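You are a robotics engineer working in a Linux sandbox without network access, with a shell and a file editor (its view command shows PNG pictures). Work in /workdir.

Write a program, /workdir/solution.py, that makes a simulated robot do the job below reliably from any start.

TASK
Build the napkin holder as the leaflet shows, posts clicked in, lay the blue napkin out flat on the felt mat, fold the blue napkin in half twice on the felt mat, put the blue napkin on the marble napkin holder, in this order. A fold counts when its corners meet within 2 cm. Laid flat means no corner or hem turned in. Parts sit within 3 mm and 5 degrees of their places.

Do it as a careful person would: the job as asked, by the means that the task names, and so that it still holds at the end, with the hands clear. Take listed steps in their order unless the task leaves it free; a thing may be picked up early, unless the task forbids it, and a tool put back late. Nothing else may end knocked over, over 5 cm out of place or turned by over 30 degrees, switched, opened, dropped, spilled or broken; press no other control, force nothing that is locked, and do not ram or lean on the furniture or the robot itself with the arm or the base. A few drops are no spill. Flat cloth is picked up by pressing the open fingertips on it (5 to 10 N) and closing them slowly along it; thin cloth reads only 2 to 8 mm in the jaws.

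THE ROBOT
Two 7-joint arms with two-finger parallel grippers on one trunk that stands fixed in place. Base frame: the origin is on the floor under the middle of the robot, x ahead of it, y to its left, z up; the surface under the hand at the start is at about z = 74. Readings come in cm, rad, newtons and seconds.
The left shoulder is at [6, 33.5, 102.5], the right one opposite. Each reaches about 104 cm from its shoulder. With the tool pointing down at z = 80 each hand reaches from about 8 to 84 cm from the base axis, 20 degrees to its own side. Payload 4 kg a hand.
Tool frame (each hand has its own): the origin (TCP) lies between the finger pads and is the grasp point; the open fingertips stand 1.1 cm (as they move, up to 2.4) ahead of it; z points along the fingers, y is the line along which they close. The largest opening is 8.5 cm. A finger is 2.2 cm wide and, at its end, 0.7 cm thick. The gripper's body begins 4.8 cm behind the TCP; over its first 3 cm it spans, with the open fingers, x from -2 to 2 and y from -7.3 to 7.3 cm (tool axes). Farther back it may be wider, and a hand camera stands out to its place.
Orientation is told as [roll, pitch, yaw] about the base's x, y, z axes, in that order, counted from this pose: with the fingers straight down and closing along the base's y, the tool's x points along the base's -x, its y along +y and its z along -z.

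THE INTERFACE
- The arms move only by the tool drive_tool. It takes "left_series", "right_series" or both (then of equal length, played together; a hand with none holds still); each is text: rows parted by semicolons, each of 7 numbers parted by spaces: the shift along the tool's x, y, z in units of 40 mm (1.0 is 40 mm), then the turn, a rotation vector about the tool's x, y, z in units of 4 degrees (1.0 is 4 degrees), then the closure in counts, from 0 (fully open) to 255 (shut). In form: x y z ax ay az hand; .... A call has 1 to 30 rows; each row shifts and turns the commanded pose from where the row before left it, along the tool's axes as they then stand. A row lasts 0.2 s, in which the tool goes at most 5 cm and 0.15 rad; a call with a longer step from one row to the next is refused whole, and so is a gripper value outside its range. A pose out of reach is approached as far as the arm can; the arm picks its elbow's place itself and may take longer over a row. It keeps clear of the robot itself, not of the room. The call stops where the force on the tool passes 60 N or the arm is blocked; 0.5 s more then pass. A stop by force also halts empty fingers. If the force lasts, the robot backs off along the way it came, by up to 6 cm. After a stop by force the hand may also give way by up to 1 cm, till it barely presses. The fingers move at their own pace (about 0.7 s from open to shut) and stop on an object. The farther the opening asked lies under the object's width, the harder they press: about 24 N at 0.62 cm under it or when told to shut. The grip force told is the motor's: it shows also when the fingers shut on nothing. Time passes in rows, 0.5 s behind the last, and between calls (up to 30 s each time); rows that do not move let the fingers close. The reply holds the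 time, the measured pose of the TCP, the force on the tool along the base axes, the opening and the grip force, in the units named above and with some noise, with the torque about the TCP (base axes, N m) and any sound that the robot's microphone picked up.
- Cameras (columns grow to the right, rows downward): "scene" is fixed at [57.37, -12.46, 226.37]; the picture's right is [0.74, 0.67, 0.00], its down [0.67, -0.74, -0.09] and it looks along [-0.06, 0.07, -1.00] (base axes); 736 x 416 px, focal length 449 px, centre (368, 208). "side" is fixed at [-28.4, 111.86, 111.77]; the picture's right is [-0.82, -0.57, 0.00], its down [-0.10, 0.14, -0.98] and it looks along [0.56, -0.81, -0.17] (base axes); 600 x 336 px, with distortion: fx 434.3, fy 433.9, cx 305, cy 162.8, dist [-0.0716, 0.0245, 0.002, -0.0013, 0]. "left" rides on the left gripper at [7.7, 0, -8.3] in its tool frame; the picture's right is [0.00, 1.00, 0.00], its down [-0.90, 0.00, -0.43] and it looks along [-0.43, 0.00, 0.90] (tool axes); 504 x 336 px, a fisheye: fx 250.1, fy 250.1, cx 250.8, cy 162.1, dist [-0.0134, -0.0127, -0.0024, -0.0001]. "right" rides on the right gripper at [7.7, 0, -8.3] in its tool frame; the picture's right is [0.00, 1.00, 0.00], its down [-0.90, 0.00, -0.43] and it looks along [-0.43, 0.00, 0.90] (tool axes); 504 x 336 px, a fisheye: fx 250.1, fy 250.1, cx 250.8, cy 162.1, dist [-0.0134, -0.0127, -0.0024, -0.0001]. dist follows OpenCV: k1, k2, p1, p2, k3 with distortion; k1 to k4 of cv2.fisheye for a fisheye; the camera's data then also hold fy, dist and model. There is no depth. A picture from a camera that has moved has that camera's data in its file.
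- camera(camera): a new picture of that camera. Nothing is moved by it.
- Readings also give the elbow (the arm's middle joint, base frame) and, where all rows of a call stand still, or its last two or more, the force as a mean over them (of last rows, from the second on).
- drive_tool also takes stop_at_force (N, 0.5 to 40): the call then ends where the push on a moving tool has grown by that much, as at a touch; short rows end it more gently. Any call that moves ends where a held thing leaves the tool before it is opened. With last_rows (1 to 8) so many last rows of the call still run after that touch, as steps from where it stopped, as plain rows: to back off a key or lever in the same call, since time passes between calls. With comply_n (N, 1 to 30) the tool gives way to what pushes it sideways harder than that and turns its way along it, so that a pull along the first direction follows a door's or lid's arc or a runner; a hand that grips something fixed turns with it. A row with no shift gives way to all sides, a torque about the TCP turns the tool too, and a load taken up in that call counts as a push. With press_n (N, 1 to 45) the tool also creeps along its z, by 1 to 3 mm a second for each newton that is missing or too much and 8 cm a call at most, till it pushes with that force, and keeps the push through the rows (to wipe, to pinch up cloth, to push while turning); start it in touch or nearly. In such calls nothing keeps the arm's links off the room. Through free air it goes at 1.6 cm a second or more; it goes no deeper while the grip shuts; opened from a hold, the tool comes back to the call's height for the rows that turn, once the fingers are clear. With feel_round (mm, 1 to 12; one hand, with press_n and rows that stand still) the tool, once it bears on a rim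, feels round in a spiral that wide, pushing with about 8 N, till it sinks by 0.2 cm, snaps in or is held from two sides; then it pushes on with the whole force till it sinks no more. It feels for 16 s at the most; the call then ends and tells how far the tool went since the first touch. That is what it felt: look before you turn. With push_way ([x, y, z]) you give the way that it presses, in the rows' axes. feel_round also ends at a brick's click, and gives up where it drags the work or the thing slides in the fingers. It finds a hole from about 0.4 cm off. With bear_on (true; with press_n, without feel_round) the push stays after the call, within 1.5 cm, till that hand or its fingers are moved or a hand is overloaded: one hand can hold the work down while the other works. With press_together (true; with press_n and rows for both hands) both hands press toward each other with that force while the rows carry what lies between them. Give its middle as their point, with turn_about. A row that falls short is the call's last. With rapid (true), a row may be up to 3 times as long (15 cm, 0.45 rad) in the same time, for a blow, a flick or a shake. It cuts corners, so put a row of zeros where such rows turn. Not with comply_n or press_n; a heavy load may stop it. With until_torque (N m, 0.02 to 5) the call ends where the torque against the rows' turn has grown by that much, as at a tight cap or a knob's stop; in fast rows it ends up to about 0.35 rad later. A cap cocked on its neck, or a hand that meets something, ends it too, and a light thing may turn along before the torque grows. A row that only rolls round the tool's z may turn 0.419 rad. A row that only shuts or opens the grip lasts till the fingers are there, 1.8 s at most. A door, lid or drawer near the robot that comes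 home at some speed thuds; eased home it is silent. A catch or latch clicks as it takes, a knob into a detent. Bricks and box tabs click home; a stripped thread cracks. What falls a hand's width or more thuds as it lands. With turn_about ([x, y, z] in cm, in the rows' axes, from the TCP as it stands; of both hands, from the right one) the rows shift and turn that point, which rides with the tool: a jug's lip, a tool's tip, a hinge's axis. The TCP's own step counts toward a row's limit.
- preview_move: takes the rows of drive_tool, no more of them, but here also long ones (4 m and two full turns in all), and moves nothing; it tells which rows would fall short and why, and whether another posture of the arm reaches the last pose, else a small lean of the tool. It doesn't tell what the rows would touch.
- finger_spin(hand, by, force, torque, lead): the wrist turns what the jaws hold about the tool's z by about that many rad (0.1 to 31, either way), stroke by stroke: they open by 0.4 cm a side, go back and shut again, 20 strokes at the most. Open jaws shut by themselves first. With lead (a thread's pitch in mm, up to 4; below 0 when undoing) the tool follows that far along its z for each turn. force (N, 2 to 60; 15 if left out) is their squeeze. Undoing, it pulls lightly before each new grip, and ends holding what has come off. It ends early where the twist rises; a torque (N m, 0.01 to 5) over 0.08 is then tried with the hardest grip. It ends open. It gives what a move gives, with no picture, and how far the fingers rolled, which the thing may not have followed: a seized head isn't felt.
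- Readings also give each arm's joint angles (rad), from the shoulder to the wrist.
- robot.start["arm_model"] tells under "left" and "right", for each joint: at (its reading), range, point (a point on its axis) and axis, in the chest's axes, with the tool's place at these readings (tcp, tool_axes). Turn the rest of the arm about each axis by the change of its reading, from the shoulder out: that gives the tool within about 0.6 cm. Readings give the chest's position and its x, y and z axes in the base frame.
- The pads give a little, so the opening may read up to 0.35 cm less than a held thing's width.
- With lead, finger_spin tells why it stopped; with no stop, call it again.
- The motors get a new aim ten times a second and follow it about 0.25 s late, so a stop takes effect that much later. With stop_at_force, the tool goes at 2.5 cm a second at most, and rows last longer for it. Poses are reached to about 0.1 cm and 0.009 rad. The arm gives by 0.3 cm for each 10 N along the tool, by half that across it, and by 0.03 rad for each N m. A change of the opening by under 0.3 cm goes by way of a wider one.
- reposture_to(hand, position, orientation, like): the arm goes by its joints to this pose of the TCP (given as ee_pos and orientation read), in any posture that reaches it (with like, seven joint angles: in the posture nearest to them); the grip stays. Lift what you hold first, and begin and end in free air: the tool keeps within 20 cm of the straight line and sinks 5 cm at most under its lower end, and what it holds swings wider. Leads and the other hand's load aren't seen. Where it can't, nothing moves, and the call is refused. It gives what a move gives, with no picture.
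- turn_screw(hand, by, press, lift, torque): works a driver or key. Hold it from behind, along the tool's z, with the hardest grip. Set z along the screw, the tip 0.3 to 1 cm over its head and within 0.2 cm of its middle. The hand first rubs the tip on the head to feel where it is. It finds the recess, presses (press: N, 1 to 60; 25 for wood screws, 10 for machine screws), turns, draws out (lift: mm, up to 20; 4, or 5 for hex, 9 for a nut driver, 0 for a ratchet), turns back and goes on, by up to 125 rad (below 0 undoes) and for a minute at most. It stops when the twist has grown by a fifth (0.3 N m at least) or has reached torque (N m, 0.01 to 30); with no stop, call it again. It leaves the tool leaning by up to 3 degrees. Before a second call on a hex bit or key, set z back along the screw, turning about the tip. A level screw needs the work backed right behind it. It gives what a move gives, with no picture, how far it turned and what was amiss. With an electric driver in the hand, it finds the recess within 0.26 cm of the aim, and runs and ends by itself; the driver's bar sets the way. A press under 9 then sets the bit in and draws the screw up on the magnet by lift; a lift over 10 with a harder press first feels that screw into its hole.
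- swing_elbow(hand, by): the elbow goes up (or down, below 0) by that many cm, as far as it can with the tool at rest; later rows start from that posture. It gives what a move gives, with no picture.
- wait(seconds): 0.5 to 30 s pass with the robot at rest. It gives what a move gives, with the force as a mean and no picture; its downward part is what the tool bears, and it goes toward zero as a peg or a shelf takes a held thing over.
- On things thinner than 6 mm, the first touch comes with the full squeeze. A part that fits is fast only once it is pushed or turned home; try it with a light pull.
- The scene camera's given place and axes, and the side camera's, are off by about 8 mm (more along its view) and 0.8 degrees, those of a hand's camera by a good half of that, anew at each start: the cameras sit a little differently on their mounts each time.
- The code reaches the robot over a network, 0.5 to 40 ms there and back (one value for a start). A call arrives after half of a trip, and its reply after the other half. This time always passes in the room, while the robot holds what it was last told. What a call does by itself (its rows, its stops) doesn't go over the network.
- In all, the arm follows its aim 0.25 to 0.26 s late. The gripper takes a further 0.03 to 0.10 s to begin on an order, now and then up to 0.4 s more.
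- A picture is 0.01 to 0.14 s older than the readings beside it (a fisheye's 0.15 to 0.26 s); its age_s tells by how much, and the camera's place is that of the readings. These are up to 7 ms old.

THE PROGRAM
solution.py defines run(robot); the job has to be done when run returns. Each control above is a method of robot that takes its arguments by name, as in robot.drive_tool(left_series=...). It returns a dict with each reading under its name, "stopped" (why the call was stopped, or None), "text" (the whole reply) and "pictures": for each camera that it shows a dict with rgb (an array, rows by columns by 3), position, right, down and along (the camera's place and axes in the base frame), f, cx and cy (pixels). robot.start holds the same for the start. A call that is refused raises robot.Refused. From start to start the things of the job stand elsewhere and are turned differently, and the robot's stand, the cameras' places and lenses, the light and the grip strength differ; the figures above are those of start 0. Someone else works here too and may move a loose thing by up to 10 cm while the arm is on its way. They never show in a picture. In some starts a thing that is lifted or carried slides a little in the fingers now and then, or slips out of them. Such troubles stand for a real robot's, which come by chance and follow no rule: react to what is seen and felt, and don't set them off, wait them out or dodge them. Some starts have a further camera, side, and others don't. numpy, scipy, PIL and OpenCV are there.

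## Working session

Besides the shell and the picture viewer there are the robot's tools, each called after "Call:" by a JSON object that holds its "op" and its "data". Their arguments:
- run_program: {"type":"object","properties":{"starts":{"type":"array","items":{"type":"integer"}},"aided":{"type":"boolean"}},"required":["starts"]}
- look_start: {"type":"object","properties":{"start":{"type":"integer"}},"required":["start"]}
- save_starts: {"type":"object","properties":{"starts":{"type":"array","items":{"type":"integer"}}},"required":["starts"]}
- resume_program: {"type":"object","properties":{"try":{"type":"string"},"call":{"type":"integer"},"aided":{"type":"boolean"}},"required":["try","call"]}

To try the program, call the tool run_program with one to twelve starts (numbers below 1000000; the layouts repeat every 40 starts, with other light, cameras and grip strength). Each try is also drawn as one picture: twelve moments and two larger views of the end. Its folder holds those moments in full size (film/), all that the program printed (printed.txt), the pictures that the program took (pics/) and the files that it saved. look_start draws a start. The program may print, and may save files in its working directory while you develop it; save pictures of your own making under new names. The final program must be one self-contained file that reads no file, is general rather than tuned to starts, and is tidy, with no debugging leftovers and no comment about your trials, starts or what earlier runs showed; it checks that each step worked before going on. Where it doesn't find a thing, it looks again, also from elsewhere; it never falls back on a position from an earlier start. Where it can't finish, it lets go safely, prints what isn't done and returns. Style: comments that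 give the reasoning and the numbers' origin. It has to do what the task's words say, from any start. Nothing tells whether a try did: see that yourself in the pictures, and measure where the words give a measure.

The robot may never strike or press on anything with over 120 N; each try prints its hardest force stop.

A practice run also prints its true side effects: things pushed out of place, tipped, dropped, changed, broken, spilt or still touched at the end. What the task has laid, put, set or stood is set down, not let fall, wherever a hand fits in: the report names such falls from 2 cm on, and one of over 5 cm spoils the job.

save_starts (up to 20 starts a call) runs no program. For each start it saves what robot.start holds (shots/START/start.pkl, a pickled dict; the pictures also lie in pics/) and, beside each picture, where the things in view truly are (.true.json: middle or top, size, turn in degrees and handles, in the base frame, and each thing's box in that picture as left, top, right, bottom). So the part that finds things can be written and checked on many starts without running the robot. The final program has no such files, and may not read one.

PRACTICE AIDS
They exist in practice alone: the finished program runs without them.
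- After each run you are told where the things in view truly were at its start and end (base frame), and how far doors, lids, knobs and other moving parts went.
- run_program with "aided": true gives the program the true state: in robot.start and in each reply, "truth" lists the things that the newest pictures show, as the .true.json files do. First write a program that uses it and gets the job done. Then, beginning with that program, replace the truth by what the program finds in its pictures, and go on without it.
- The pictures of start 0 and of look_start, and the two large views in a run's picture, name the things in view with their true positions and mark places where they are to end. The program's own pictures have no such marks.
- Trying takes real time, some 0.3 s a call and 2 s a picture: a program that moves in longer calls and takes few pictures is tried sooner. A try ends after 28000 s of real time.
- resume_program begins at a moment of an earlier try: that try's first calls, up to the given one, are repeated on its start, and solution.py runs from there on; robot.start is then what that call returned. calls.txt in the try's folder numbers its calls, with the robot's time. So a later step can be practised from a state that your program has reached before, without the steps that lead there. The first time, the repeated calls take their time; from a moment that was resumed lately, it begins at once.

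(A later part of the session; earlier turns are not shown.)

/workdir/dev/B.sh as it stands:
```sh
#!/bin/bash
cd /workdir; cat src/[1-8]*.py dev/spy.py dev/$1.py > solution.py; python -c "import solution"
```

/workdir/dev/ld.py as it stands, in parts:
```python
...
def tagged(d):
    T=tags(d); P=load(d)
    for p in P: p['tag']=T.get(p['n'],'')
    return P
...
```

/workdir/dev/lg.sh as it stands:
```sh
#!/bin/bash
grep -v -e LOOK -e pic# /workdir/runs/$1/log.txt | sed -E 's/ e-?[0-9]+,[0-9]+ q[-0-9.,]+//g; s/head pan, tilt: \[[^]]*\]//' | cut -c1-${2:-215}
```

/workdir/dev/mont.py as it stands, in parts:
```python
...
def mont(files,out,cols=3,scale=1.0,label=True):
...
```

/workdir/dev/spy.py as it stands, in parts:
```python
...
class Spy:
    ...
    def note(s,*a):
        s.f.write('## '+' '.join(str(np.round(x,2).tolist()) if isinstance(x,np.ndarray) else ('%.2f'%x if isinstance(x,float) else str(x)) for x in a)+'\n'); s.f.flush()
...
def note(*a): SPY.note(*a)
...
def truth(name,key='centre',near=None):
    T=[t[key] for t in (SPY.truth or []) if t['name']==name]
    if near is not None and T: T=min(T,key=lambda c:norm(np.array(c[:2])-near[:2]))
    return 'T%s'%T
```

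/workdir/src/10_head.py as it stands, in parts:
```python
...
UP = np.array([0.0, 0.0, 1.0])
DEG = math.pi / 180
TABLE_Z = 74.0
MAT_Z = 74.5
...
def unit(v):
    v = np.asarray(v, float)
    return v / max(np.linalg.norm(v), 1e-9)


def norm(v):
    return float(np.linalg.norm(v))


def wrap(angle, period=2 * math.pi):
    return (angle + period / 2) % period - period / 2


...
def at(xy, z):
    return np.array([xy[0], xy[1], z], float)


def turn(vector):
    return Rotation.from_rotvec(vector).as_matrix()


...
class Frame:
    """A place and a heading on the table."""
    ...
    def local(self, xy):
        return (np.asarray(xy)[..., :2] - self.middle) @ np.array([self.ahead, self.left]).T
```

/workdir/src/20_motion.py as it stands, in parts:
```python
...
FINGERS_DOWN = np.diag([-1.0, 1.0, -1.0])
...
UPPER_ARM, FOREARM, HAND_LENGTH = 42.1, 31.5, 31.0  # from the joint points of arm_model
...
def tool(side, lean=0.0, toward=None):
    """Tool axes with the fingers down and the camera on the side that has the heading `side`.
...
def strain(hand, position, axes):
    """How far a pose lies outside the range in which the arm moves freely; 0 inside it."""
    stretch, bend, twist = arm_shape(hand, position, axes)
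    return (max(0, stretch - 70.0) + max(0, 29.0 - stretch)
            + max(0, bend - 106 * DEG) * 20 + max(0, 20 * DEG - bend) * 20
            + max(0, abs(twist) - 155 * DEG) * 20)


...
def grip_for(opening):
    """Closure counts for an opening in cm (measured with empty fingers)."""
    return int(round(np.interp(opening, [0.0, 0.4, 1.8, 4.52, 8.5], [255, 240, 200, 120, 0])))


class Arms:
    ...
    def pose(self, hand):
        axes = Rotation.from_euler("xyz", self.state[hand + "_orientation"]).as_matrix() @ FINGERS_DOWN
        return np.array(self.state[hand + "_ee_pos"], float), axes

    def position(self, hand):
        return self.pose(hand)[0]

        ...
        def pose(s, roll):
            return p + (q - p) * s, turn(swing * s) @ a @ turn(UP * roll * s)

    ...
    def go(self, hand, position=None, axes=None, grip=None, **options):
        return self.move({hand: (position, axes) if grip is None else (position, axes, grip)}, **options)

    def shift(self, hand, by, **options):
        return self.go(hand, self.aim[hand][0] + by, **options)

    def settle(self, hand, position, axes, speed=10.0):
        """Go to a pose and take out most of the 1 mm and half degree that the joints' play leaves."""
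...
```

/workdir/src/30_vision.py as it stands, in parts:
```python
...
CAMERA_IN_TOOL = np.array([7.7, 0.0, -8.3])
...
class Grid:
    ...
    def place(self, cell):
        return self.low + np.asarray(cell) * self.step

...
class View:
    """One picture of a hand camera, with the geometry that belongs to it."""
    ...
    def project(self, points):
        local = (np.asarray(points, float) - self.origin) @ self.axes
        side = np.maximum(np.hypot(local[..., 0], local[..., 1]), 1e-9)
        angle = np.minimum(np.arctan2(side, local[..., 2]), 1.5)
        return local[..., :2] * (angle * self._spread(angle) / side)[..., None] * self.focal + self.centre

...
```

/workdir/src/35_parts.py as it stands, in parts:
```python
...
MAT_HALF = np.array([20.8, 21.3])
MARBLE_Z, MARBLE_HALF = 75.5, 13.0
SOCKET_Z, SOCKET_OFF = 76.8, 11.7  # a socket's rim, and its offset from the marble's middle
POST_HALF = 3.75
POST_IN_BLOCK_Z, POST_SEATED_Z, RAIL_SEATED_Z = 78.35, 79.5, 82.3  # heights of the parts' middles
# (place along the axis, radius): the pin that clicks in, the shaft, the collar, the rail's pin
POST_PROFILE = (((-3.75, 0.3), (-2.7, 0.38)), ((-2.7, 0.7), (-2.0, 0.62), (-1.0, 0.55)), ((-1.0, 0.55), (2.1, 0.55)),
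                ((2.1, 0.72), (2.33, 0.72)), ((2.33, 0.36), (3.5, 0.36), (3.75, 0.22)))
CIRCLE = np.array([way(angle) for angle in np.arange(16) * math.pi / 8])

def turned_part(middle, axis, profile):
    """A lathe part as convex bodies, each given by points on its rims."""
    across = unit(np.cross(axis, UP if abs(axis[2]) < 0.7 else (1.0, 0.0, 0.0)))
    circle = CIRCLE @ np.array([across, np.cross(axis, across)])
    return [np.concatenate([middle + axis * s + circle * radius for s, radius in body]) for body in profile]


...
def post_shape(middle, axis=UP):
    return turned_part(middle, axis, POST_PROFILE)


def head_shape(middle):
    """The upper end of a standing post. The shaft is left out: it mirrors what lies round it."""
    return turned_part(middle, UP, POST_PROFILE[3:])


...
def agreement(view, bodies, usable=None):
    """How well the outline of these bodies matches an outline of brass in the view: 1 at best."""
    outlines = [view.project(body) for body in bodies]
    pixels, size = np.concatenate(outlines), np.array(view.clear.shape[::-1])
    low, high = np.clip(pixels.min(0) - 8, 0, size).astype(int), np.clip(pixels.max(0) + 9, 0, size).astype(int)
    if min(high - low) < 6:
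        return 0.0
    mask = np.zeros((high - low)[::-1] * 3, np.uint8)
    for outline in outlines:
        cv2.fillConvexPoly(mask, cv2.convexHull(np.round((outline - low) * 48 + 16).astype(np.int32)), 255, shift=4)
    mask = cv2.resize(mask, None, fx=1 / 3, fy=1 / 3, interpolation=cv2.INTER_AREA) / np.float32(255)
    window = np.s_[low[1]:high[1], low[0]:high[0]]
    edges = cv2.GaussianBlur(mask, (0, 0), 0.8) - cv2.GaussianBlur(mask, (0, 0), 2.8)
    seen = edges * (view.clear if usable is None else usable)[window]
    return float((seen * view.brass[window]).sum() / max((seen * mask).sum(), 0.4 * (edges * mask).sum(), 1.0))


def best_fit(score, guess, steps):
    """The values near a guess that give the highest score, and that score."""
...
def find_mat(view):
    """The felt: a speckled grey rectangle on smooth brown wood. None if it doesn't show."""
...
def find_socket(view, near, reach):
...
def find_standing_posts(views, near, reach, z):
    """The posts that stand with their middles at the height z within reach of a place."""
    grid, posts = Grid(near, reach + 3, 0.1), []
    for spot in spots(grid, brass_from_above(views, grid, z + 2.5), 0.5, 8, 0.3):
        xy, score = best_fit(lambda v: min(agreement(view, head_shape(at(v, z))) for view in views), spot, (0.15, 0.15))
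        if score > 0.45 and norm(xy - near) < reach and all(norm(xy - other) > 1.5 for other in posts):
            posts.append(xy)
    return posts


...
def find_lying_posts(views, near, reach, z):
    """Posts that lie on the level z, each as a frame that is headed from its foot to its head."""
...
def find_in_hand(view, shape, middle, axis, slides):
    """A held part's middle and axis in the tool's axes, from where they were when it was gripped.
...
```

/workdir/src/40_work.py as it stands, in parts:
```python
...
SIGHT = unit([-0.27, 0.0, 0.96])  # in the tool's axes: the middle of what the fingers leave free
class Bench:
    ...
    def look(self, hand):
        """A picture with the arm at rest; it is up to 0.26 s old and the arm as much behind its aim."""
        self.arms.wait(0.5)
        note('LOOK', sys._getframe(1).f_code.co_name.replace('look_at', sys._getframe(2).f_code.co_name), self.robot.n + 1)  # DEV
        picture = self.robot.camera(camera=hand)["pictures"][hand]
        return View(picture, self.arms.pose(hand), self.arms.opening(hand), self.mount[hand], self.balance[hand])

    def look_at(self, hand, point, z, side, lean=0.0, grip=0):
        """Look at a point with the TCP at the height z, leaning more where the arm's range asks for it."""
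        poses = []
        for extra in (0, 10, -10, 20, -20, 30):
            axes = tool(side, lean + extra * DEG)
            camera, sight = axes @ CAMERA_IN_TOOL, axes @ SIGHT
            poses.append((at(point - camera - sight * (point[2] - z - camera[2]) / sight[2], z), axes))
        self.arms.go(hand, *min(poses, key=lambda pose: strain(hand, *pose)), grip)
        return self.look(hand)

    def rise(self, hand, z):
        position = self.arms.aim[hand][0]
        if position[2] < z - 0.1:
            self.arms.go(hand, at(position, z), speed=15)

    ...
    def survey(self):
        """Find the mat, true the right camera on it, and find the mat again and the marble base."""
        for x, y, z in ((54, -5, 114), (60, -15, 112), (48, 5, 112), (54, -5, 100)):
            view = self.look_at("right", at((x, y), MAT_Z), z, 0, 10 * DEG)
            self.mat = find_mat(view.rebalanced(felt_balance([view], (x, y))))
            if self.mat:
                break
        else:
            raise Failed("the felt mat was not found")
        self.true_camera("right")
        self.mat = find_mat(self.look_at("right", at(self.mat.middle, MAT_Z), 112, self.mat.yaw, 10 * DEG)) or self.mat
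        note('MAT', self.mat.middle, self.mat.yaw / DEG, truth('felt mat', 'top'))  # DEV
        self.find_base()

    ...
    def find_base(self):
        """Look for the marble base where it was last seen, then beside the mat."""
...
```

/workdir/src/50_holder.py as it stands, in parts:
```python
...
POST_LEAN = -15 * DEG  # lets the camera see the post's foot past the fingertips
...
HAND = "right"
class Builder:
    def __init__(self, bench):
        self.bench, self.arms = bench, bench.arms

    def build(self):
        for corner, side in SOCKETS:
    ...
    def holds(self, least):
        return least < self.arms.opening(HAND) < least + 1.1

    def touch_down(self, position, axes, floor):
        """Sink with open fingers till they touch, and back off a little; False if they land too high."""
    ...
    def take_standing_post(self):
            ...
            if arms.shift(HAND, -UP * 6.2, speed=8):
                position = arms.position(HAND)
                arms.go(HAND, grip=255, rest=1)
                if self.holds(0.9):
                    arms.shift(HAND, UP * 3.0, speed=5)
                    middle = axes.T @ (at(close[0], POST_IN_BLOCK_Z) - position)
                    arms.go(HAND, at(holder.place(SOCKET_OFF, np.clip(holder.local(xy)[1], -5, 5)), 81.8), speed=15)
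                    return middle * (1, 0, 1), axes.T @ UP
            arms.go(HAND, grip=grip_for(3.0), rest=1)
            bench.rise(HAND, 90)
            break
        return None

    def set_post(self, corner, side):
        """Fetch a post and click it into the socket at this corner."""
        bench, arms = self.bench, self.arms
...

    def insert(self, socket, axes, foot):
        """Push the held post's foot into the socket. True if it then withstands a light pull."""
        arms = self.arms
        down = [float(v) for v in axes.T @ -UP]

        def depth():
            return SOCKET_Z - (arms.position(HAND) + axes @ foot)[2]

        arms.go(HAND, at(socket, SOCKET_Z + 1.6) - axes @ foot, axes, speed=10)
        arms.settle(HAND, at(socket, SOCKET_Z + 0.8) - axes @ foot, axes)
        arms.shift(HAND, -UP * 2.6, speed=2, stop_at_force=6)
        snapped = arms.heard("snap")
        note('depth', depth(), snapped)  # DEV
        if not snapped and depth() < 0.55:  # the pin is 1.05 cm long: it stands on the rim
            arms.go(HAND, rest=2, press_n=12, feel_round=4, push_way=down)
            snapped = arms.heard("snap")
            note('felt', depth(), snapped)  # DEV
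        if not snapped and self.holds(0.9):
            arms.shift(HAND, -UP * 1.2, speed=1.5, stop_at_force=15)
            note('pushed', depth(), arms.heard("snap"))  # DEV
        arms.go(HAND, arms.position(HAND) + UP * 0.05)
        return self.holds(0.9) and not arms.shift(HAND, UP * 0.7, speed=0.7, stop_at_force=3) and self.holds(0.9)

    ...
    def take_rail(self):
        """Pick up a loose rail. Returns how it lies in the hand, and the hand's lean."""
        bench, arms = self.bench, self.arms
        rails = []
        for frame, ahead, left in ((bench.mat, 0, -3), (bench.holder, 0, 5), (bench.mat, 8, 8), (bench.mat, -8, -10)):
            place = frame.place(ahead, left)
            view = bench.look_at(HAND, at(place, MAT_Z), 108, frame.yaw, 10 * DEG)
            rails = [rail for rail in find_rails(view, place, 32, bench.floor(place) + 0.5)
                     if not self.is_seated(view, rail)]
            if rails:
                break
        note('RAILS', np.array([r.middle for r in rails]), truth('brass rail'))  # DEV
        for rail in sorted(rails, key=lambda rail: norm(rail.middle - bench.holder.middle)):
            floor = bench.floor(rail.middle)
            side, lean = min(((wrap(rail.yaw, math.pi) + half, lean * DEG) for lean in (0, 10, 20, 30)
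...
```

```bash
cd /workdir; for s in 1 6 19; do echo "== $s"; grep -E "^## " runs/041_start$s/log.txt | grep -v -e LOOK -e POSTS | cut -c4-110 | head -24; done; dev/lg.sh 041_start1 170 | sed -n '25,50p'
```

```text
== 1
CAL right [-0.56, -0.11, 0.22] [-0.33, 0.52, -0.72] 1.80
MAT [61.55, -2.86] -0.71 T[[62.8, -3.0, 74.5]]
HOLDER [58.42, -39.92] 0.49 T[[58.5, -40.0, 75.5]]
CLOSE [[78.03, -34.08]] T[78.1, -34.2, 78.3]
HELD [49.05, -49.51, 82.24] T[49.2, -49.3, 82.4]
SOCKET None [46.82, -51.71]
HOLDER [58.35, -39.95] 0.58 T[[58.5, -40.0, 75.5]]
HELD False T[49.6, -48.9, 79.3]
CLOSE [[77.96, -39.59]] T[78.0, -39.7, 78.3]
HELD [48.98, -49.71, 82.01] T[49.1, -49.5, 82.2]
SOCKET None [46.77, -51.77]
HOLDER [58.35, -39.96] 0.48 T[[58.5, -40.0, 75.5]]
HELD False T[77.9, -50.7, 78.3]
CLOSE [[77.87, -45.12]] T[77.9, -45.2, 78.3]
HELD [48.93, -49.65, 82.12] T[49.0, -49.5, 82.3]
SOCKET None [46.75, -51.76]
HOLDER [58.34, -39.85] 0.39 T[[58.5, -40.0, 75.5]]
HELD False T[49.2, -49.4, 79.3]
CLOSE [[77.86, -50.6]] T[77.9, -50.7, 78.3]
HELD [48.95, -49.61, 81.93] T[49.1, -49.4, 82.1]
SOCKET None [46.72, -51.63]
HOLDER [58.39, -39.92] 0.58 T[[58.5, -40.0, 75.5]]
HELD False T[49.5, -49.0, 79.3]
Traceback (most recent call last):
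== 6
CAL right [-0.11, 0.35, 0.73] [-0.01, -0.04, -0.57] 2.24
MAT [47.85, -7.81] -0.12 T[[47.8, -8.0, 74.5]]
HOLDER [43.38, -45.01] 0.00 T[[43.5, -45.0, 75.5]]
CLOSE [[65.64, -41.7]] T[65.8, -41.7, 78.3]
HELD [33.9, -54.47, 82.1] T[34.1, -54.3, 82.2]
SOCKET None [31.68, -56.71]
HOLDER [43.34, -44.89] 0.28 T[[43.5, -45.0, 75.5]]
HELD False T[34.1, -54.3, 79.3]
CLOSE [[65.59, -36.23]] T[65.7, -36.2, 78.3]
HELD [34.08, -54.55, 82.03] T[34.2, -54.4, 82.1]
SOCKET None [31.7, -56.64]
HOLDER [43.38, -44.96] 0.28 T[[43.5, -45.0, 75.5]]
HELD False T[34.0, -54.3, 79.3]
CLOSE [[65.41, -47.23]] T[65.6, -47.2, 78.3]
HELD [33.96, -54.37, 81.96] T[34.1, -54.2, 82.1]
SOCKET None [31.74, -56.71]
HOLDER [43.39, -45.0] 0.24 T[[43.5, -45.0, 75.5]]
HELD False T[34.3, -54.0, 79.3]
CLOSE [[65.13, -52.75]] T[65.3, -52.8, 78.3]
HELD [33.77, -54.75, 81.93] T[34.0, -54.5, 82.1]
SOCKET [32.09, -58.12] [31.74, -56.75]
depth 1.24 False
pushed 1.24 False
INSERT False T[32.4, -57.8, 80.1]
== 19
CAL right [0.45, 0.08, -0.56] [-0.0, 0.29, 0.97] 1.09
MAT [57.95, -7.6] -0.35 T[[57.8, -8.0, 74.5]]
HOLDER [53.36, -44.72] -0.55 T[[53.5, -45.0, 75.5]]
CLOSE [[75.27, -33.16]] T[75.3, -33.2, 78.3]
HELD [43.81, -53.83, 81.9] T[44.0, -53.8, 82.1]
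SOCKET [41.68, -56.73] [41.54, -56.3]
depth 1.25 True
INSERT True T[41.9, -56.7, 79.6]
CLOSE [[74.73, -38.58]] T[74.7, -38.7, 78.3]
HELD [44.01, -35.48, 81.71] T[44.2, -35.3, 81.9]
SOCKET [41.71, -33.17] [41.77, -32.9]
depth 0.41 False
felt 1.27 True
INSERT True T[41.8, -33.3, 79.5]
CLOSE [[74.15, -44.0]] T[74.2, -44.1, 78.3]
HELD [62.89, -35.96, 81.88] T[62.8, -35.9, 82.1]
SOCKET [65.28, -33.21] [65.17, -33.13]
depth 1.24 True
INSERT True T[65.2, -33.3, 79.5]
CLOSE [[73.52, -49.48]] T[73.6, -49.6, 78.3]
HELD [62.63, -54.13, 82.06] T[62.6, -54.1, 82.2]
SOCKET None [64.94, -56.53]
HOLDER [53.36, -44.9] -0.42 T[[53.5, -45.0, 75.5]]
HELD False T[62.7, -53.9, 79.3]
30 44.5 (38) drive  | R [75.76, -33.0, 97.09] [-0.1, -20.2, -69.9] F[0.3, 0.1, -0.3] o8.53/0 the right forearm leant on something, up to 6 N / stops so far: 1
31 45.5 (38) wait {'seconds': 0.5} | L [37.87, 43.85, 106.1] [0.2, 20.0, -179.9] F[-0.7, 0.3, 0.4] o8.49/0 | R [75.72, -32.92, 97.09] [0.0, -20.1, -70.0] F[0.5, 0.5, -0.7
## POSTS [[77.87, -39.62], [77.89, -50.53], [77.94, -34.09]] T[[78.1, -34.2, 78.3], [78.0, -39.7, 78.3], [77.9, -45.2, 78.3], [77.9, -50.7, 78.3]]
33 47.2 (40) drive  | R [78.18, -34.22, 90.06] [-0.1, -14.9, -55.1] F[-0.2, 0.7, 0.5] o3.04/0 stops so far: 1
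34 48.1 (41) drive  | R [78.05, -34.17, 85.51] [-0.1, -15.0, -55.2] F[0.2, -0.3, 1.0] o3.04/0 stops so far: 1
35 49.2 (41) wait {'seconds': 0.5} | L [37.87, 43.85, 106.1] [0.2, 20.0, -179.9] F[-0.6, -0.2, -0.5] o8.49/0 | R [78.05, -34.16, 85.52] [0.0, -14.9, -55.1] F[0.3, -0.7, 0
## CLOSE [[78.03, -34.08]] T[78.1, -34.2, 78.3]
37 50.0 (42) drive  | R [78.12, -34.25, 84.99] [-0.1, -14.9, -55.1] F[0.2, 1.2, 1.3] o3.04/0 stops so far: 1
38 50.7 (43) drive  | R [78.06, -34.16, 85.02] [-0.1, -14.9, -54.6] F[0.7, -0.1, 0.2] o3.04/0 stops so far: 1
39 51.4 (43) drive  | R [78.06, -33.98, 85.15] [0.0, -14.9, -54.6] F[-0.3, -0.6, 0.0] o3.04/0 stops so far: 1
40 52.1 (44) drive  | R [78.04, -34.17, 85.02] [0.0, -14.9, -54.7] F[0.1, 0.3, -0.7] o3.04/0 stops so far: 1
41 53.5 (44) drive  | R [78.08, -34.05, 78.84] [0.0, -15.0, -54.7] F[0.7, 0.4, 1.0] o3.04/0 stops so far: 1
42 54.6 (46) drive  | R [78.06, -34.06, 78.85] [0.0, -15.0, -54.7] F[-0.3, -0.6, -0.1] o1.36/30 stops so far: 1
43 55.7 (47) drive  | R [78.12, -34.14, 81.89] [0.0, -15.0, -54.7] F[0.8, 0.6, -0.7] o1.36/30 stops so far: 1
44 57.6 (49) drive  | R [70.25, -34.84, 81.96] [-0.1, -15.0, -54.7] F[-0.1, 0.3, -0.8] o1.36/30 stops so far: 1
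45 60.1 (51) drive  | R [49.24, -49.2, 82.93] [0.0, -15.1, -120.1] F[-0.1, 0.1, 0.0] o1.36/30 stops so far: 1
46 61.1 (52) wait {'seconds': 0.5} | L [37.87, 43.85, 106.1] [0.2, 20.0, -179.9] F[0.7, -1.3, -0.5] o8.49/0 | R [49.26, -49.18, 82.9] [-0.1, -15.2, -120.0] F[-0.1, 0.0, -
## HELD [49.05, -49.51, 82.24] T[49.2, -49.3, 82.4]
## SOCKET None [46.82, -51.71]
48 62.6 (54) drive  | R [49.37, -49.18, 92.18] [-0.1, -15.2, -120.0] F[-0.5, -1.5, -0.8] o1.36/30 stops so far: 1
49 65.5 (56) drive  | R [56.09, -39.94, 104.08] [0.1, 9.9, 179.8] F[0.1, 0.1, 0.4] o8.48/0 heard: thud / stops so far: 1
50 66.5 (57) wait {'seconds': 0.5} | L [37.87, 43.85, 106.1] [0.2, 20.0, -179.9] F[0.3, -0.4, -0.4] o8.49/0 | R [56.1, -39.94, 104.08] [0.1, 9.9, 179.8] F[0.2, 0.2, -0.1]
## HOLDER [58.35, -39.95] 0.58 T[[58.5, -40.0, 75.5]]
52 68.8 (60) drive  | R [49.39, -48.88, 82.91] [0.2, -15.1, -119.7] F[0.4, 1.0, 0.4] o8.54/0 stops so far: 1
53 69.8 (60) wait {'seconds': 0.5} | L [37.87, 43.85, 106.1] [0.2, 20.0, -179.9] F[0.2, 0.2, -0.1] o8.49/0 | R [49.36, -48.83, 82.93] [0.2, -15.1, -119.9] F[0.0, 0.2, -0.
## HELD False T[49.6, -48.9, 79.3]
```

```bash
cd /workdir; cat > dev/tp.py <<'EOF'
import sys,time; sys.path.insert(0,'/workdir')
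from dev.ld import *
for f in sorted(glob.glob('/workdir/src/[1-8]*.py')): exec(open(f).read())
def mk(p):
    s=p['state'];h=p['cam']; m,b=p['keep'].get(h,(np.zeros(6),np.ones(3)))
    return View(p['pic'],(np.array(s[h+'_ee_pos']),Rotation.from_euler('xyz',s[h+'_orientation']).as_matrix()@FINGERS_DOWN),s[h+'_opening'],m,b)
def T(p,name): return [t for t in p['truth'] if t['name']==name]
def r(v,n=2): return None if v is None else np.round(v,n).tolist()
def pics(pattern,tag):
    for d in sorted(glob.glob('runs/'+pattern)):
        for p in tagged(d):
            if p['tag']==tag: p['d']=d[5:]; yield p
def draw(v,bodies,im=None,k=2):
    im=cv2.resize(v.rgb.clip(0,255).astype(np.uint8),None,fx=k,fy=k,interpolation=cv2.INTER_CUBIC) if im is None else im
    m=np.zeros(im.shape[:2],np.uint8)
    for b in bodies: cv2.fillConvexPoly(m,cv2.convexHull(np.round((v.project(b)+.5)*k-.5).astype(np.int32)),1)
    cv2.drawContours(im,cv2.findContours(m,cv2.RETR_LIST,cv2.CHAIN_APPROX_NONE)[0],-1,(255,0,255),1)
    return im
EOF
cat > dev/t3.py <<'EOF'
exec(open('dev/tp.py').read())
ims=[]
for p in list(pics('041*','set_post'))[::3][:5]:
    v=mk(p); t=min(T(p,'brass post'),key=lambda t:norm(t['centre']-v.pose[0])); sh=post_shape(np.array(t['centre']))
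    print(p['d'],agreement(v,sh,np.ones_like(v.clear)))
    ims.append(draw(v,sh)[250:650,420:580]); ims.append(cv2.resize(np.dstack([(v.brass*255).astype(np.uint8)]*3),None,fx=2,fy=2)[250:650,420:580])
cv2.imwrite('tmp/a.png',np.hstack(ims)[...,::-1])
EOF
python dev/t3.py
```

```text
041_start1 0.4875090718269348
041_start1 0.0
041_start1 0.479752779006958
041_start19 0.4927483797073364
041_start19 0.5762632489204407
```

View /workdir/tmp/a.png

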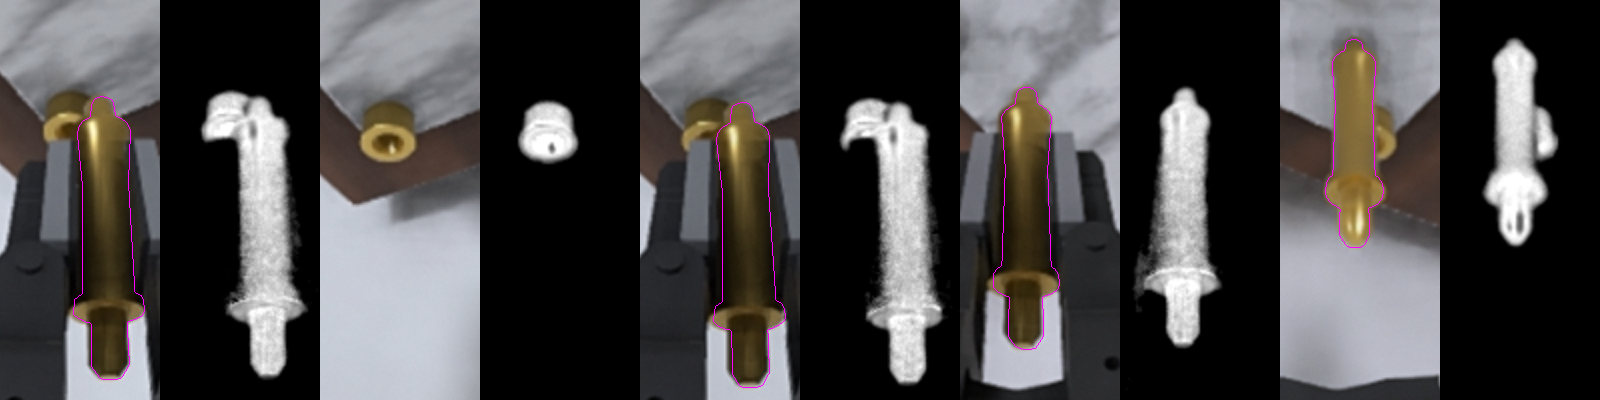

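```bash
cd /workdir; grep -E "leant|stopped in row [0-9]+ \(right hand\): [^F]|struck|blocked" runs/041_*/log.txt | cut -c1-260 | head; dev/lg.sh 041_start1 200 | sed -n '21,25p'
cat > dev/t3.py <<'EOF'
exec(open('dev/tp.py').read())
ims=[]
for d in ('041_start1','041_start6','041_start19'):
    p=list(pics(d,'survey'))[-1]; v=mk(p); m=find_mat(v); t=Frame(T(p,'felt mat')[0]['top'])
    im=v.rgb.clip(0,255).astype(np.uint8).copy()
    for f,c in ((m,(255,0,255)),(t,(0,255,0))):
        for s in np.linspace(-1,1,9):
            for q in ((s,1),(s,-1),(1,s),(-1,s)): cv2.circle(im,tuple(v.project(at(f.place(*np.array(q)*MAT_HALF),MAT_Z)).round().astype(int).tolist()),1,c,-1)
    ims.append(im)
    P=list(pics(d,'take_standing_post'))[:2]; V=[mk(p) for p in P]
    tp=[t['centre'] for t in T(P[0],'brass post')]
    print(d,[[r(agreement(v,head_shape(np.array(c)+(0,0,.05)))) for v in V] for c in tp])
    for v in V: ims.append(draw(v,sum([head_shape(np.array(c)) for c in tp],[]),k=1))
mont(ims,'tmp/a.png',3,0.9)
EOF
python dev/t3.py
```

```text
runs/041_start1/log.txt:27 40.9 (35) drive  | R [68.94, -45.42, 99.03] [-4.5, 22.6, -136.1] F[0.9, 1.4, -1.2] o8.53/0 e-48,132 q-0.3,-0.2,1.3,1.1 the right forearm leant on something, up to 36 N / stops so far: 1 / stopped in row 8 (right hand): the arm was bl
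runs/041_start1/log.txt:28 41.9 (35) wait {'seconds': 0.5} | L [37.85, 43.89, 106.1] [0.2, 20.0, -179.9] F[0.3, 0.1, -0.7] o8.49/0 e32,144 q0.2,-0.1,1.0,0.5 | R [69.0, -45.38, 99.08] [-4.5, 22.6, -136.4] F[-0.2, 0.5, -0.1] o8.53/0 e-48,132 q-0.3,-0.2,1.3,1.1 t
runs/041_start1/log.txt:30 44.5 (38) drive  | R [75.76, -33.0, 97.09] [-0.1, -20.2, -69.9] F[0.3, 0.1, -0.3] o8.53/0 e-30,125 q-0.2,0.5,1.6,1.7 the right forearm leant on something, up to 6 N / stops so far: 1
runs/041_start1/log.txt:57 74.1 (64) drive  | R [66.28, -47.92, 95.37] [0.2, 16.8, -118.1] F[-0.1, -0.5, -0.7] o8.48/0 e-48,132 q-0.2,-0.1,1.3,1.4 the right forearm leant on something, up to 25 N / stops so far: 2 / stopped in row 7 (right hand): the arm was b
runs/041_start1/log.txt:58 75.1 (65) wait {'seconds': 0.5} | L [37.88, 43.88, 106.08] [0.3, 20.0, -179.9] F[0.2, 0.1, -0.8] o8.49/0 e32,144 q0.2,-0.1,1.0,0.5 | R [66.29, -47.89, 95.37] [0.2, 16.8, -118.1] F[-0.5, -0.7, -0.1] o8.48/0 e-48,132 q-0.2,-0.1,1.3,1.4
runs/041_start1/log.txt:60 77.2 (67) drive  | R [75.51, -33.15, 96.74] [-0.2, -20.2, -69.7] F[0.6, -0.1, 0.6] o8.48/0 e-29,125 q-0.1,0.4,1.5,1.7 the right forearm leant on something, up to 9 N / stops so far: 2
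runs/041_start1/log.txt:85 104.2 (99) drive  | R [63.93, -49.51, 94.48] [-0.1, 13.1, -119.5] F[-0.3, 0.8, 0.7] o8.50/0 e-46,133 q-0.1,-0.2,1.3,1.5 the right forearm leant on something, up to 27 N / stops so far: 3, the hardest at 60 N / stopped in row 6 (right
runs/041_start1/log.txt:113 135.7 (132) drive  | R [64.62, -49.47, 94.76] [0.3, 13.5, -119.2] F[-0.1, 0.0, -0.8] o8.47/0 e-45,133 q0.0,-0.2,1.3,1.5 the right forearm leant on something, up to 29 N / stops so far: 4, the hardest at 60 N / stopped in row 6 (righ
runs/041_start1/log.txt:143 167.3 (162) drive  | R [66.28, -47.73, 95.4] [0.1, 17.1, -117.9] F[-1.2, 0.4, 1.3] o8.53/0 e-44,132 q0.1,-0.4,1.3,1.6 the right forearm leant on something, up to 42 N / stops so far: 5, the hardest at 60 N / stopped in row 7 (right 
runs/041_start1/log.txt:144 168.3 (162) wait {'seconds': 0.5} | L [37.83, 43.9, 106.08] [0.2, 20.0, -179.9] F[-0.1, 0.4, -0.2] o8.49/0 e32,144 q0.2,-0.1,1.0,0.5 | R [66.31, -47.71, 95.42] [0.2, 17.2, -117.8] F[-0.5, 0.3, -0.1] o8.53/0 e-44,132 q0.1,-0.4,1.3,1.
25 38.8 (33) wait {'seconds': 0.5} | L [37.84, 43.88, 106.11] [0.2, 20.0, -179.9] F[0.1, 0.5, 0.0] o8.49/0 | R [59.01, -35.85, 104.31] [0.2, 9.9, -179.9] F[0.0, 0.2, -0.5] o8.53/0 
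## HOLDER [58.42, -39.92] 0.49 T[[58.5, -40.0, 75.5]]
27 40.9 (35) drive  | R [68.94, -45.42, 99.03] [-4.5, 22.6, -136.1] F[0.9, 1.4, -1.2] o8.53/0 the right forearm leant on something, up to 36 N / stops so far: 1 / stopped in row 8 (right hand): the ar
28 41.9 (35) wait {'seconds': 0.5} | L [37.85, 43.89, 106.1] [0.2, 20.0, -179.9] F[0.3, 0.1, -0.7] o8.49/0 | R [69.0, -45.38, 99.08] [-4.5, 22.6, -136.4] F[-0.2, 0.5, -0.1] o8.53/0 the right forearm l
30 44.5 (38) drive  | R [75.76, -33.0, 97.09] [-0.1, -20.2, -69.9] F[0.3, 0.1, -0.3] o8.53/0 the right forearm leant on something, up to 6 N / stops so far: 1
041_start1 [[0.53, 0.52], [0.49, 0.58], [0.55, 0.41], [0.56, 0.57]]
041_start6 [[0.33, 0.4], [0.56, 0.5], [0.47, 0.51], [0.6, 0.55]]
041_start19 [[0.54, 0.53], [0.5, 0.52], [0.61, 0.54], [0.5, 0.5]]
```

View /workdir/tmp/a.png

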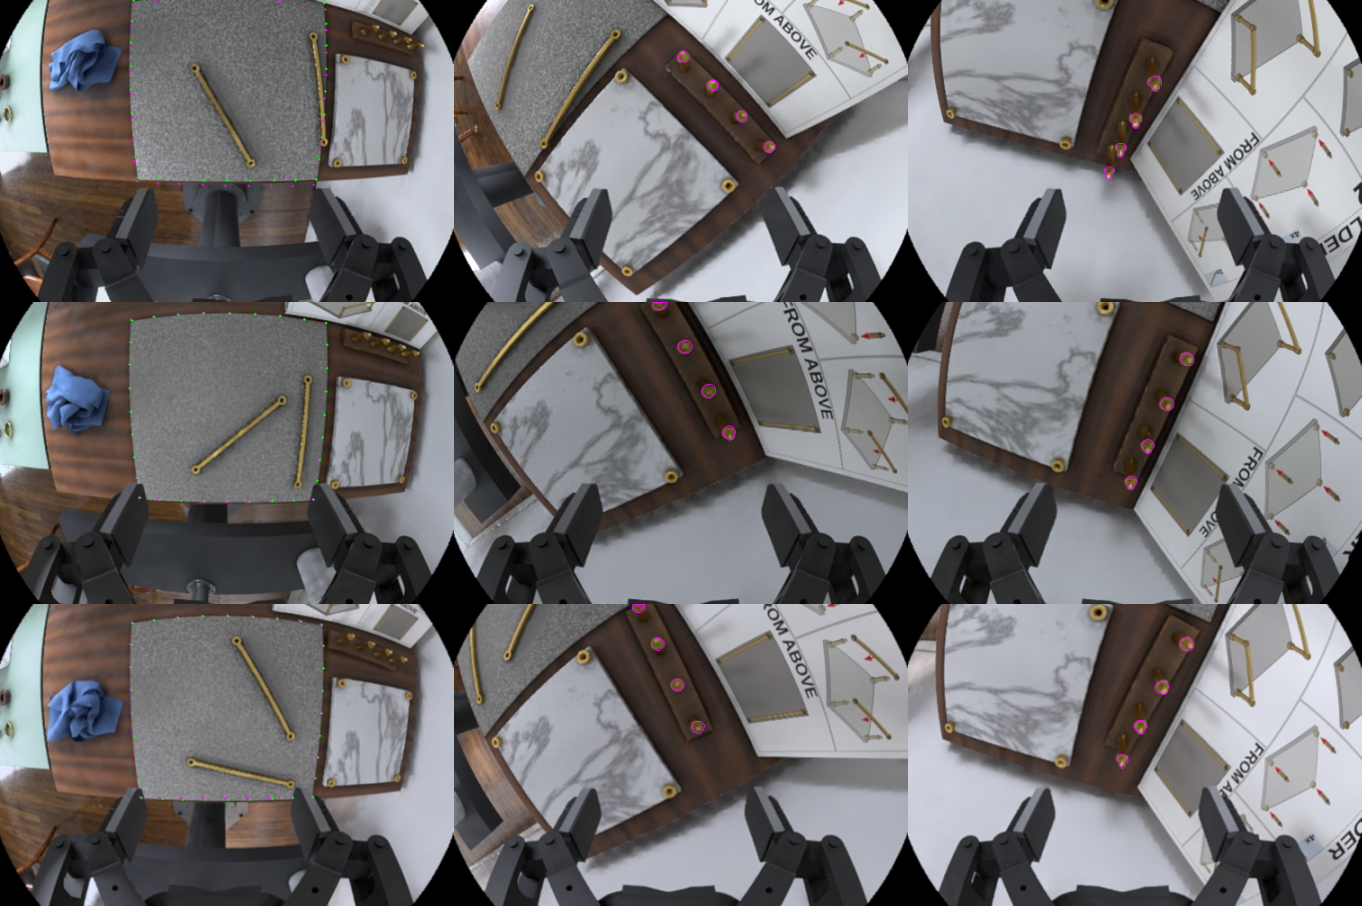

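```bash
cd /workdir; python - <<'EOF'
s=open('src/35_parts.py').read()
s=s.replace('''    edges = cv2.GaussianBlur(mask, (0, 0), 0.8) - cv2.GaussianBlur(mask, (0, 0), 2.8)
''','''    mask = cv2.GaussianBlur(mask, (0, 0), 0.9)  # as soft as the picture
    edges = mask - cv2.GaussianBlur(mask, (0, 0), 3.2)
''').replace("pixels.min(0) - 8","pixels.min(0) - 9").replace("pixels.max(0) + 9","pixels.max(0) + 10")
open('src/35_parts.py','w').write(s)
EOF
cat > dev/t3.py <<'EOF'
exec(open('dev/tp.py').read())
D=[]
for p in pics('041*','set_post'):
    v=mk(p); t=min(T(p,'brass post'),key=lambda t:norm(t['centre']-v.pose[0]))
    if 1<v.opening<2: D.append((v,np.array(t['centre']),p['d']))
ones=np.ones_like(D[0][0].clear)
def prof(q): return (((-3.75, q[0]), (-2.7, q[1])), ((q[2], q[3]), (-2.0, q[4]), (-1.0, q[5])), ((-1.0, q[5]), (2.1, q[5])),((q[6], q[7]), (q[8], q[7])), ((q[8], q[9]), (3.5, q[9]), (3.75, q[10])))
q=np.array([.3,.38,-2.7,.7,.62,.55,2.1,.72,2.33,.36,.22])
C=[c for v,c,d in D]
for it in range(2):
    C=[best_fit(lambda x:agreement(v,turned_part(x,UP,prof(q)),ones)-0.6*norm(x-c0)**2,c,(.1,.1,.1))[0] for (v,c0,d),c in zip(D,C)]
    q,val=best_fit(lambda q:np.mean([agreement(v,turned_part(c,UP,prof(q)),ones) for (v,_,_),c in zip(D[::2],C[::2])]),q,[.05]*11)
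    print(r(q),r(val),r(np.mean([c-c0 for c,(v,c0,d) in zip(C,D)],0)))
for v,c,d in D:
    pos,ax=v.pose
    f=find_in_hand(v,lambda m,a:turned_part(m,a,prof(q)),ax.T@(0,0,-0.45),ax.T@UP,np.arange(-4.4,1.3,0.4))
    e=pos+ax@f[0]-c; u=unit(at(ax[:2,0],0)); print(d,r([e@u,e@ax[:,1],e[2]]),round(math.degrees((ax@f[1])@u),1),end=' | ')
EOF
python dev/t3.py
```

```text
[0.22, 0.43, -2.75, 0.64, 0.58, 0.54, 2.22, 0.72, 2.35, 0.34, 0.15] 0.69 [-0.07, -0.04, -0.09]
[0.21, 0.45, -2.73, 0.63, 0.58, 0.53, 2.23, 0.72, 2.34, 0.34, 0.14] 0.69 [-0.05, 0.0, -0.07]
041_start1 [0.01, -0.03, -0.04] 0.2 | 041_start1 [0.0, -0.02, -0.09] 0.2 | 041_start1 [0.05, -0.01, -0.09] 0.2 | 041_start1 [0.05, -0.05, -0.04] 0.4 | 041_start19 [0.06, -0.13, -0.12] 0.3 | 041_start19 [0.02, -0.06, -0.05] 0.6 | 041_start19 [0.09, 0.05, -0.14] 0.3 | 041_start19 [0.14, 0.02, -0.06] 0.6 | 041_start6 [-0.06, -0.08, -0.01] 0.4 | 041_start6 [-0.07, -0.03, -0.01] 0.4 | 041_start6 [-0.07, -0.04, -0.06] -0.0 | 041_start6 [-0.05, -0.08, -0.04] 0.5 | 041_start6 [-0.08, -0.06, -0.03] 0.2 | 
```

```bash
cd /workdir; python - <<'EOF'
s=open('src/35_parts.py').read()
a=s.index('POST_PROFILE ='); b=s.index('CIRCLE =')
s=s[:a]+'''POST_PROFILE = (((-3.75, 0.22), (-2.7, 0.44)), ((-2.73, 0.63), (-1.0, 0.53)), ((-1.0, 0.53), (2.2, 0.53)),
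                ((2.22, 0.72), (2.35, 0.72)), ((2.35, 0.34), (3.5, 0.34), (3.75, 0.15)))
'''+s[b:]
s=s.replace("if score > 0.45 and norm(xy - near) < reach and all(","if score > 0.4 and norm(xy - near) < reach and all(").replace("z + 2.5), 0.5, 8, 0.3)","z + 2.5), 0.5, 12, 0.25)")
open('src/35_parts.py','w').write(s)

s=open('src/40_work.py').read()
a=s.index('    def look_at('); b=s.index('    def rise(')
s=s[:a]+'''    def trouble(self, hand, position, axes):
        """The arm's strain, plus how far its wrist would come into the strip before the wall."""
        wrist = position - HAND_LENGTH * axes[:, 2]
        limit = self.mat.middle[1] - 46 if self.mat else -40
        return strain(hand, position, axes) + 3 * max(0, limit - wrist[1])

    def look_at(self, hand, point, z, side, lean=0.0, grip=None):
        """Look at a point with the TCP at the height z, leaning more where the arm's range asks for it."""
        poses = []
        for extra in (0, 10, -10, 20, -20, 30):
            axes = tool(side, lean + extra * DEG)
            camera, sight = axes @ CAMERA_IN_TOOL, axes @ SIGHT
            poses.append((at(point - camera - sight * (point[2] - z - camera[2]) / sight[2], z), axes))
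        self.arms.go(hand, *min(poses, key=lambda pose: self.trouble(hand, *pose)), grip)
        return self.look(hand)

'''+s[b:]
s=s.replace('''self.mat = find_mat(self.look_at("right", at(self.mat.middle, MAT_Z), 112, self.mat.yaw, 10 * DEG)) or self.mat''','''view = self.look_at("right", at(self.mat.place(3, 0), MAT_Z), 117, self.mat.yaw, 20 * DEG)
        self.mat = find_mat(view) or self.mat''')
open('src/40_work.py','w').write(s)

s=open('src/50_holder.py').read()
a=s.index('    # Posts\n'); b=s.index('    def insert(')
s=s[:a]+'''    def release(self, rise_to=90):
        self.arms.go(HAND, grip=grip_for(3.0), rest=1)
        self.bench.rise(HAND, rise_to)

    def set_down(self, position, axes):
        """Lower what the hand holds at a pose till it bears, and let go."""
        self.arms.go(HAND, position, axes, speed=12)
        self.arms.shift(HAND, -UP * 6, speed=2.5, stop_at_force=2.5)
        self.release()

    # Posts

    def two_views(self, point, z):
        bench = self.bench
        bench.rise(HAND, 90)
        return [bench.look_at(HAND, point + at(bench.holder.left * y, 0), z, bench.holder.yaw, 10 * DEG, 0)
                for y in (6, -1)]

    def take_from_block(self):
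        """Take the leftmost post out of the block."""
        holder = self.bench.holder
        for ahead, left, z in ((19, 0, 95), (17, 8, 102)):
            block = at(holder.place(ahead, left), 81)
            posts = [xy for xy in find_standing_posts(self.two_views(block, z), block[:2], 22, POST_IN_BLOCK_Z)
                     if np.abs(holder.local(xy)).max() > MARBLE_HALF + 1]
            note('POSTS', np.array(posts), truth('brass post'))  # DEV
            for xy in sorted(posts, key=lambda xy: -holder.local(xy)[1]):
                held = self.take_standing(xy, POST_IN_BLOCK_Z, 125 * DEG)
                if held:
                    return held
        self.stray = True
        return None

    def take_standing(self, xy, z, side):
        """Lift a post that stands with its middle at the height z. Returns how it lies in the hand."""
        bench, arms = self.bench, self.arms
        axes = tool(bench.holder.yaw + side, POST_LEAN)
        arms.go(HAND, at(xy, 90), axes, grip_for(3.0))
        arms.go(HAND, at(xy, z + 7.2))
        close = find_standing_posts([bench.look(HAND)], xy, 2.0, z)
        note('CLOSE', np.array(close), truth('brass post', near=xy))  # DEV
        if close:
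            arms.settle(HAND, at(close[0], z + 6.7), axes)
            if arms.shift(HAND, -UP * 6.25, speed=8):
                middle = axes.T @ (at(close[0], z) - arms.position(HAND))
                arms.go(HAND, grip=255, rest=1)
                if self.holds(0.9) and arms.go(HAND, at(close[0], 81.8), speed=2.5, stop_at_force=12):
                    return middle * (1, 0, 1), axes.T @ UP
        self.release()
        return None

    def take_stray(self, side):
        """Search the table for a post that has slipped out of the hand, and take it up."""
        bench, holder = self.bench, self.bench.holder
        for ahead, left in ((0, 0), (-9, -4), (14, 0), (-4, 22), (10, 28)):
            place = holder.place(ahead, left)
            views = self.two_views(at(place, MARBLE_Z), 100)
            lying = [(score, post, z) for z in (MARBLE_Z, TABLE_Z, MAT_Z)
                     for score, post in find_lying_posts(views, place, 24, z) if bench.floor(post.middle) == z]
            note('LYING', [(round(s, 2), p.middle.round(1).tolist(), round(p.yaw / DEG), z) for s, p, z in lying], truth('brass post'))  # DEV
            if lying:
                return self.take_lying(*max(lying, key=lambda found: found[0])[1:])
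            for z in (MARBLE_Z, TABLE_Z):
                for xy in find_standing_posts(views, place, 24, z + POST_HALF):
                    known = any(norm(holder.local(xy) - np.array(corner) * SOCKET_OFF) < 2 for corner in self.seated)
                    if bench.floor(xy) == z and not known and (z == MARBLE_Z or holder.local(xy)[0] < MARBLE_HALF):
                        return self.take_standing(xy, z + POST_HALF, side), POST_LEAN
        self.stray = False
        return None, 0.0

    def take_lying(self, post, floor):
        """Lay a post on the marble with its head to the left, and take it again with the hand leaning by
        45 degrees. Half a turn of the wrist then stands it upright."""
        bench, arms, holder = self.bench, self.arms, self.bench.holder
        for lean in (0.0, 45 * DEG):
            sides = [post.yaw + math.pi] if lean else [post.yaw, post.yaw + math.pi]
            side = min(sides, key=lambda side: strain(HAND, at(post.middle, 78), tool(side)) + abs(wrap(side - 1)))
            view = bench.look_at(HAND, at(post.middle, floor), 87, side, lean * 0.7, grip_for(3.0))
            close = find_lying_posts([view], post.middle, 3.0, floor)
            note('CLOSE', [(round(s, 2), p.middle.round(2).tolist(), round(p.yaw / DEG)) for s, p in close], truth('brass post', near=post.middle), truth('brass post', 'yaw'))  # DEV
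            if not close:
                return None, 0.0
            post = max(close, key=lambda found: found[0])[1]
            if lean and abs(wrap(post.yaw + math.pi - side)) > 1:
                return None, 0.0
            axes = tool(side + wrap(post.yaw - side, math.pi), lean)
            landed = self.touch_down(at(post.place(1.0 if lean else 0, 0), 0) - 2.4 * axes[:, 2], axes, floor)
            held = axes.T @ (at(post.middle, floor + 0.7) - arms.position(HAND)) * (1, 0, 1), axes.T @ at(post.ahead, 0)
            if landed:
                arms.go(HAND, grip=255, rest=1)
            if not (landed and self.holds(0.9)):
                self.release()
                return None, 0.0
            bench.rise(HAND, 82 if floor == MARBLE_Z else 87)
            if not lean:
                axes = turn(UP * wrap(holder.yaw + math.pi / 2 - post.yaw)) @ axes
                post, floor = Frame(holder.middle, holder.yaw + math.pi / 2), MARBLE_Z
                arms.go(HAND, at(post.middle, arms.aim[HAND][0][2]), speed=12)
                self.set_down(at(post.middle, 80), axes)
        arms.go(HAND, at(holder.middle, 86), speed=10)
        arms.go(HAND, axes=tool(holder.yaw + math.pi / 2, -45 * DEG))
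        return held, -45 * DEG

    def set_post(self, corner, side):
        """Fetch a post and click it into the socket at this corner."""
        bench, arms = self.bench, self.arms
        held, lean = self.take_stray(side) if self.stray else (self.take_from_block(), POST_LEAN)
        if held is None:
            return False
        self.stray = True  # until it is in its socket
        if lean != POST_LEAN:
            side = math.pi / 2
        ahead, left = bench.holder.local(arms.position(HAND))
        if ahead > MARBLE_HALF:  # pass between the far sockets
            arms.go(HAND, at(bench.holder.place(SOCKET_OFF, np.clip(left, -5, 5)), 81.8), speed=15)
        for height in (1.6, 4.0, 4.0):
            holder = bench.holder
            axes = tool(holder.yaw + side, lean)
            # The look is taken over the marble, beside the socket, where a post that slips falls least far.
            foot = held[0] - held[1] * POST_HALF
            beside = holder.place(*corner * (SOCKET_OFF - np.array([3.4, 0.8])))
            arms.go(HAND, at(beside, SOCKET_Z + height) - axes @ foot, axes, speed=15)
            view = bench.look(HAND)
            if not self.holds(0.9):
                self.release()
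                return False
            held = find_in_hand(view, post_shape, *held, np.arange(-4.4, 1.3, 0.4)) or held
            note('HELD', arms.position(HAND) + arms.pose(HAND)[1] @ held[0], arms.pose(HAND)[1] @ held[1], truth('brass post', near=arms.position(HAND)))  # DEV
            socket = find_socket(view, holder.place(*corner * SOCKET_OFF), 2.0)
            note('SOCKET', socket, holder.place(*corner * SOCKET_OFF))  # DEV
            if socket is None:
                if height > 2:
                    bench.find_base()
                continue
            axes = turn(np.cross(axes @ held[1], UP)) @ axes
            clicked = self.insert(socket, axes, held[0] - held[1] * POST_HALF)
            note('INSERT', clicked, truth('brass post', near=socket))  # DEV
            if clicked:
                self.release()
                self.seated.append(corner)
                self.stray = False
                return True
            arms.shift(HAND, UP * 2.8, speed=5)
        self.set_down(at(bench.holder.middle, MARBLE_Z + 2.5) - axes @ (held[0] - held[1] * POST_HALF), axes)
        return False

'''+s[b:]
s=s.replace('''        self.bench, self.arms = bench, bench.arms
''','''        self.bench, self.arms = bench, bench.arms
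        self.seated, self.stray = [], False
''')
s=s.replace('''            arms.go(HAND, grip=grip_for(3.0), rest=1)
            bench.rise(HAND, 90)
            break
        return None, 0.0''','''            self.release()
            break
        return None, 0.0''')
s=s.replace('''                arms.go(HAND, grip=grip_for(3.0), rest=1)
                bench.rise(HAND, 92)
                return True
            arms.shift(HAND, UP * 2.5, speed=5)
        arms.go(HAND, grip=grip_for(3.0), rest=1)
        bench.rise(HAND, 92)
''','''                self.release(92)
                return True
            arms.shift(HAND, UP * 2.5, speed=5)
        if self.holds(0.5):
            arms.go(HAND, at(bench.mat.middle, 87), speed=15)
            self.set_down(at(bench.mat.middle, 80), axes)
        self.release()
''').replace("108, frame.yaw, 10 * DEG)","108, frame.yaw, 10 * DEG, 0)")
open('src/50_holder.py','w').write(s)
EOF
dev/B.sh m1
cat > dev/n.sh <<'EOF'
#!/bin/bash
# n.sh RUNPREFIX [grep] [width]: the notes of runs
cd /workdir; for d in runs/$1*; do echo "== $d"; grep -E "^## |leant|blocked|out of reach|left the tool|pop|thud|Error|Failed" $d/log.txt | grep -v -e LOOK | sed -E 's/^([0-9]+ [0-9.]+).*q[-0-9.,]+/\1/; s/^## //' | grep -E "${2:-.}" | cut -c1-${3:-120}; done
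EOF
chmod +x dev/n.sh
```

```text
(no output)
```

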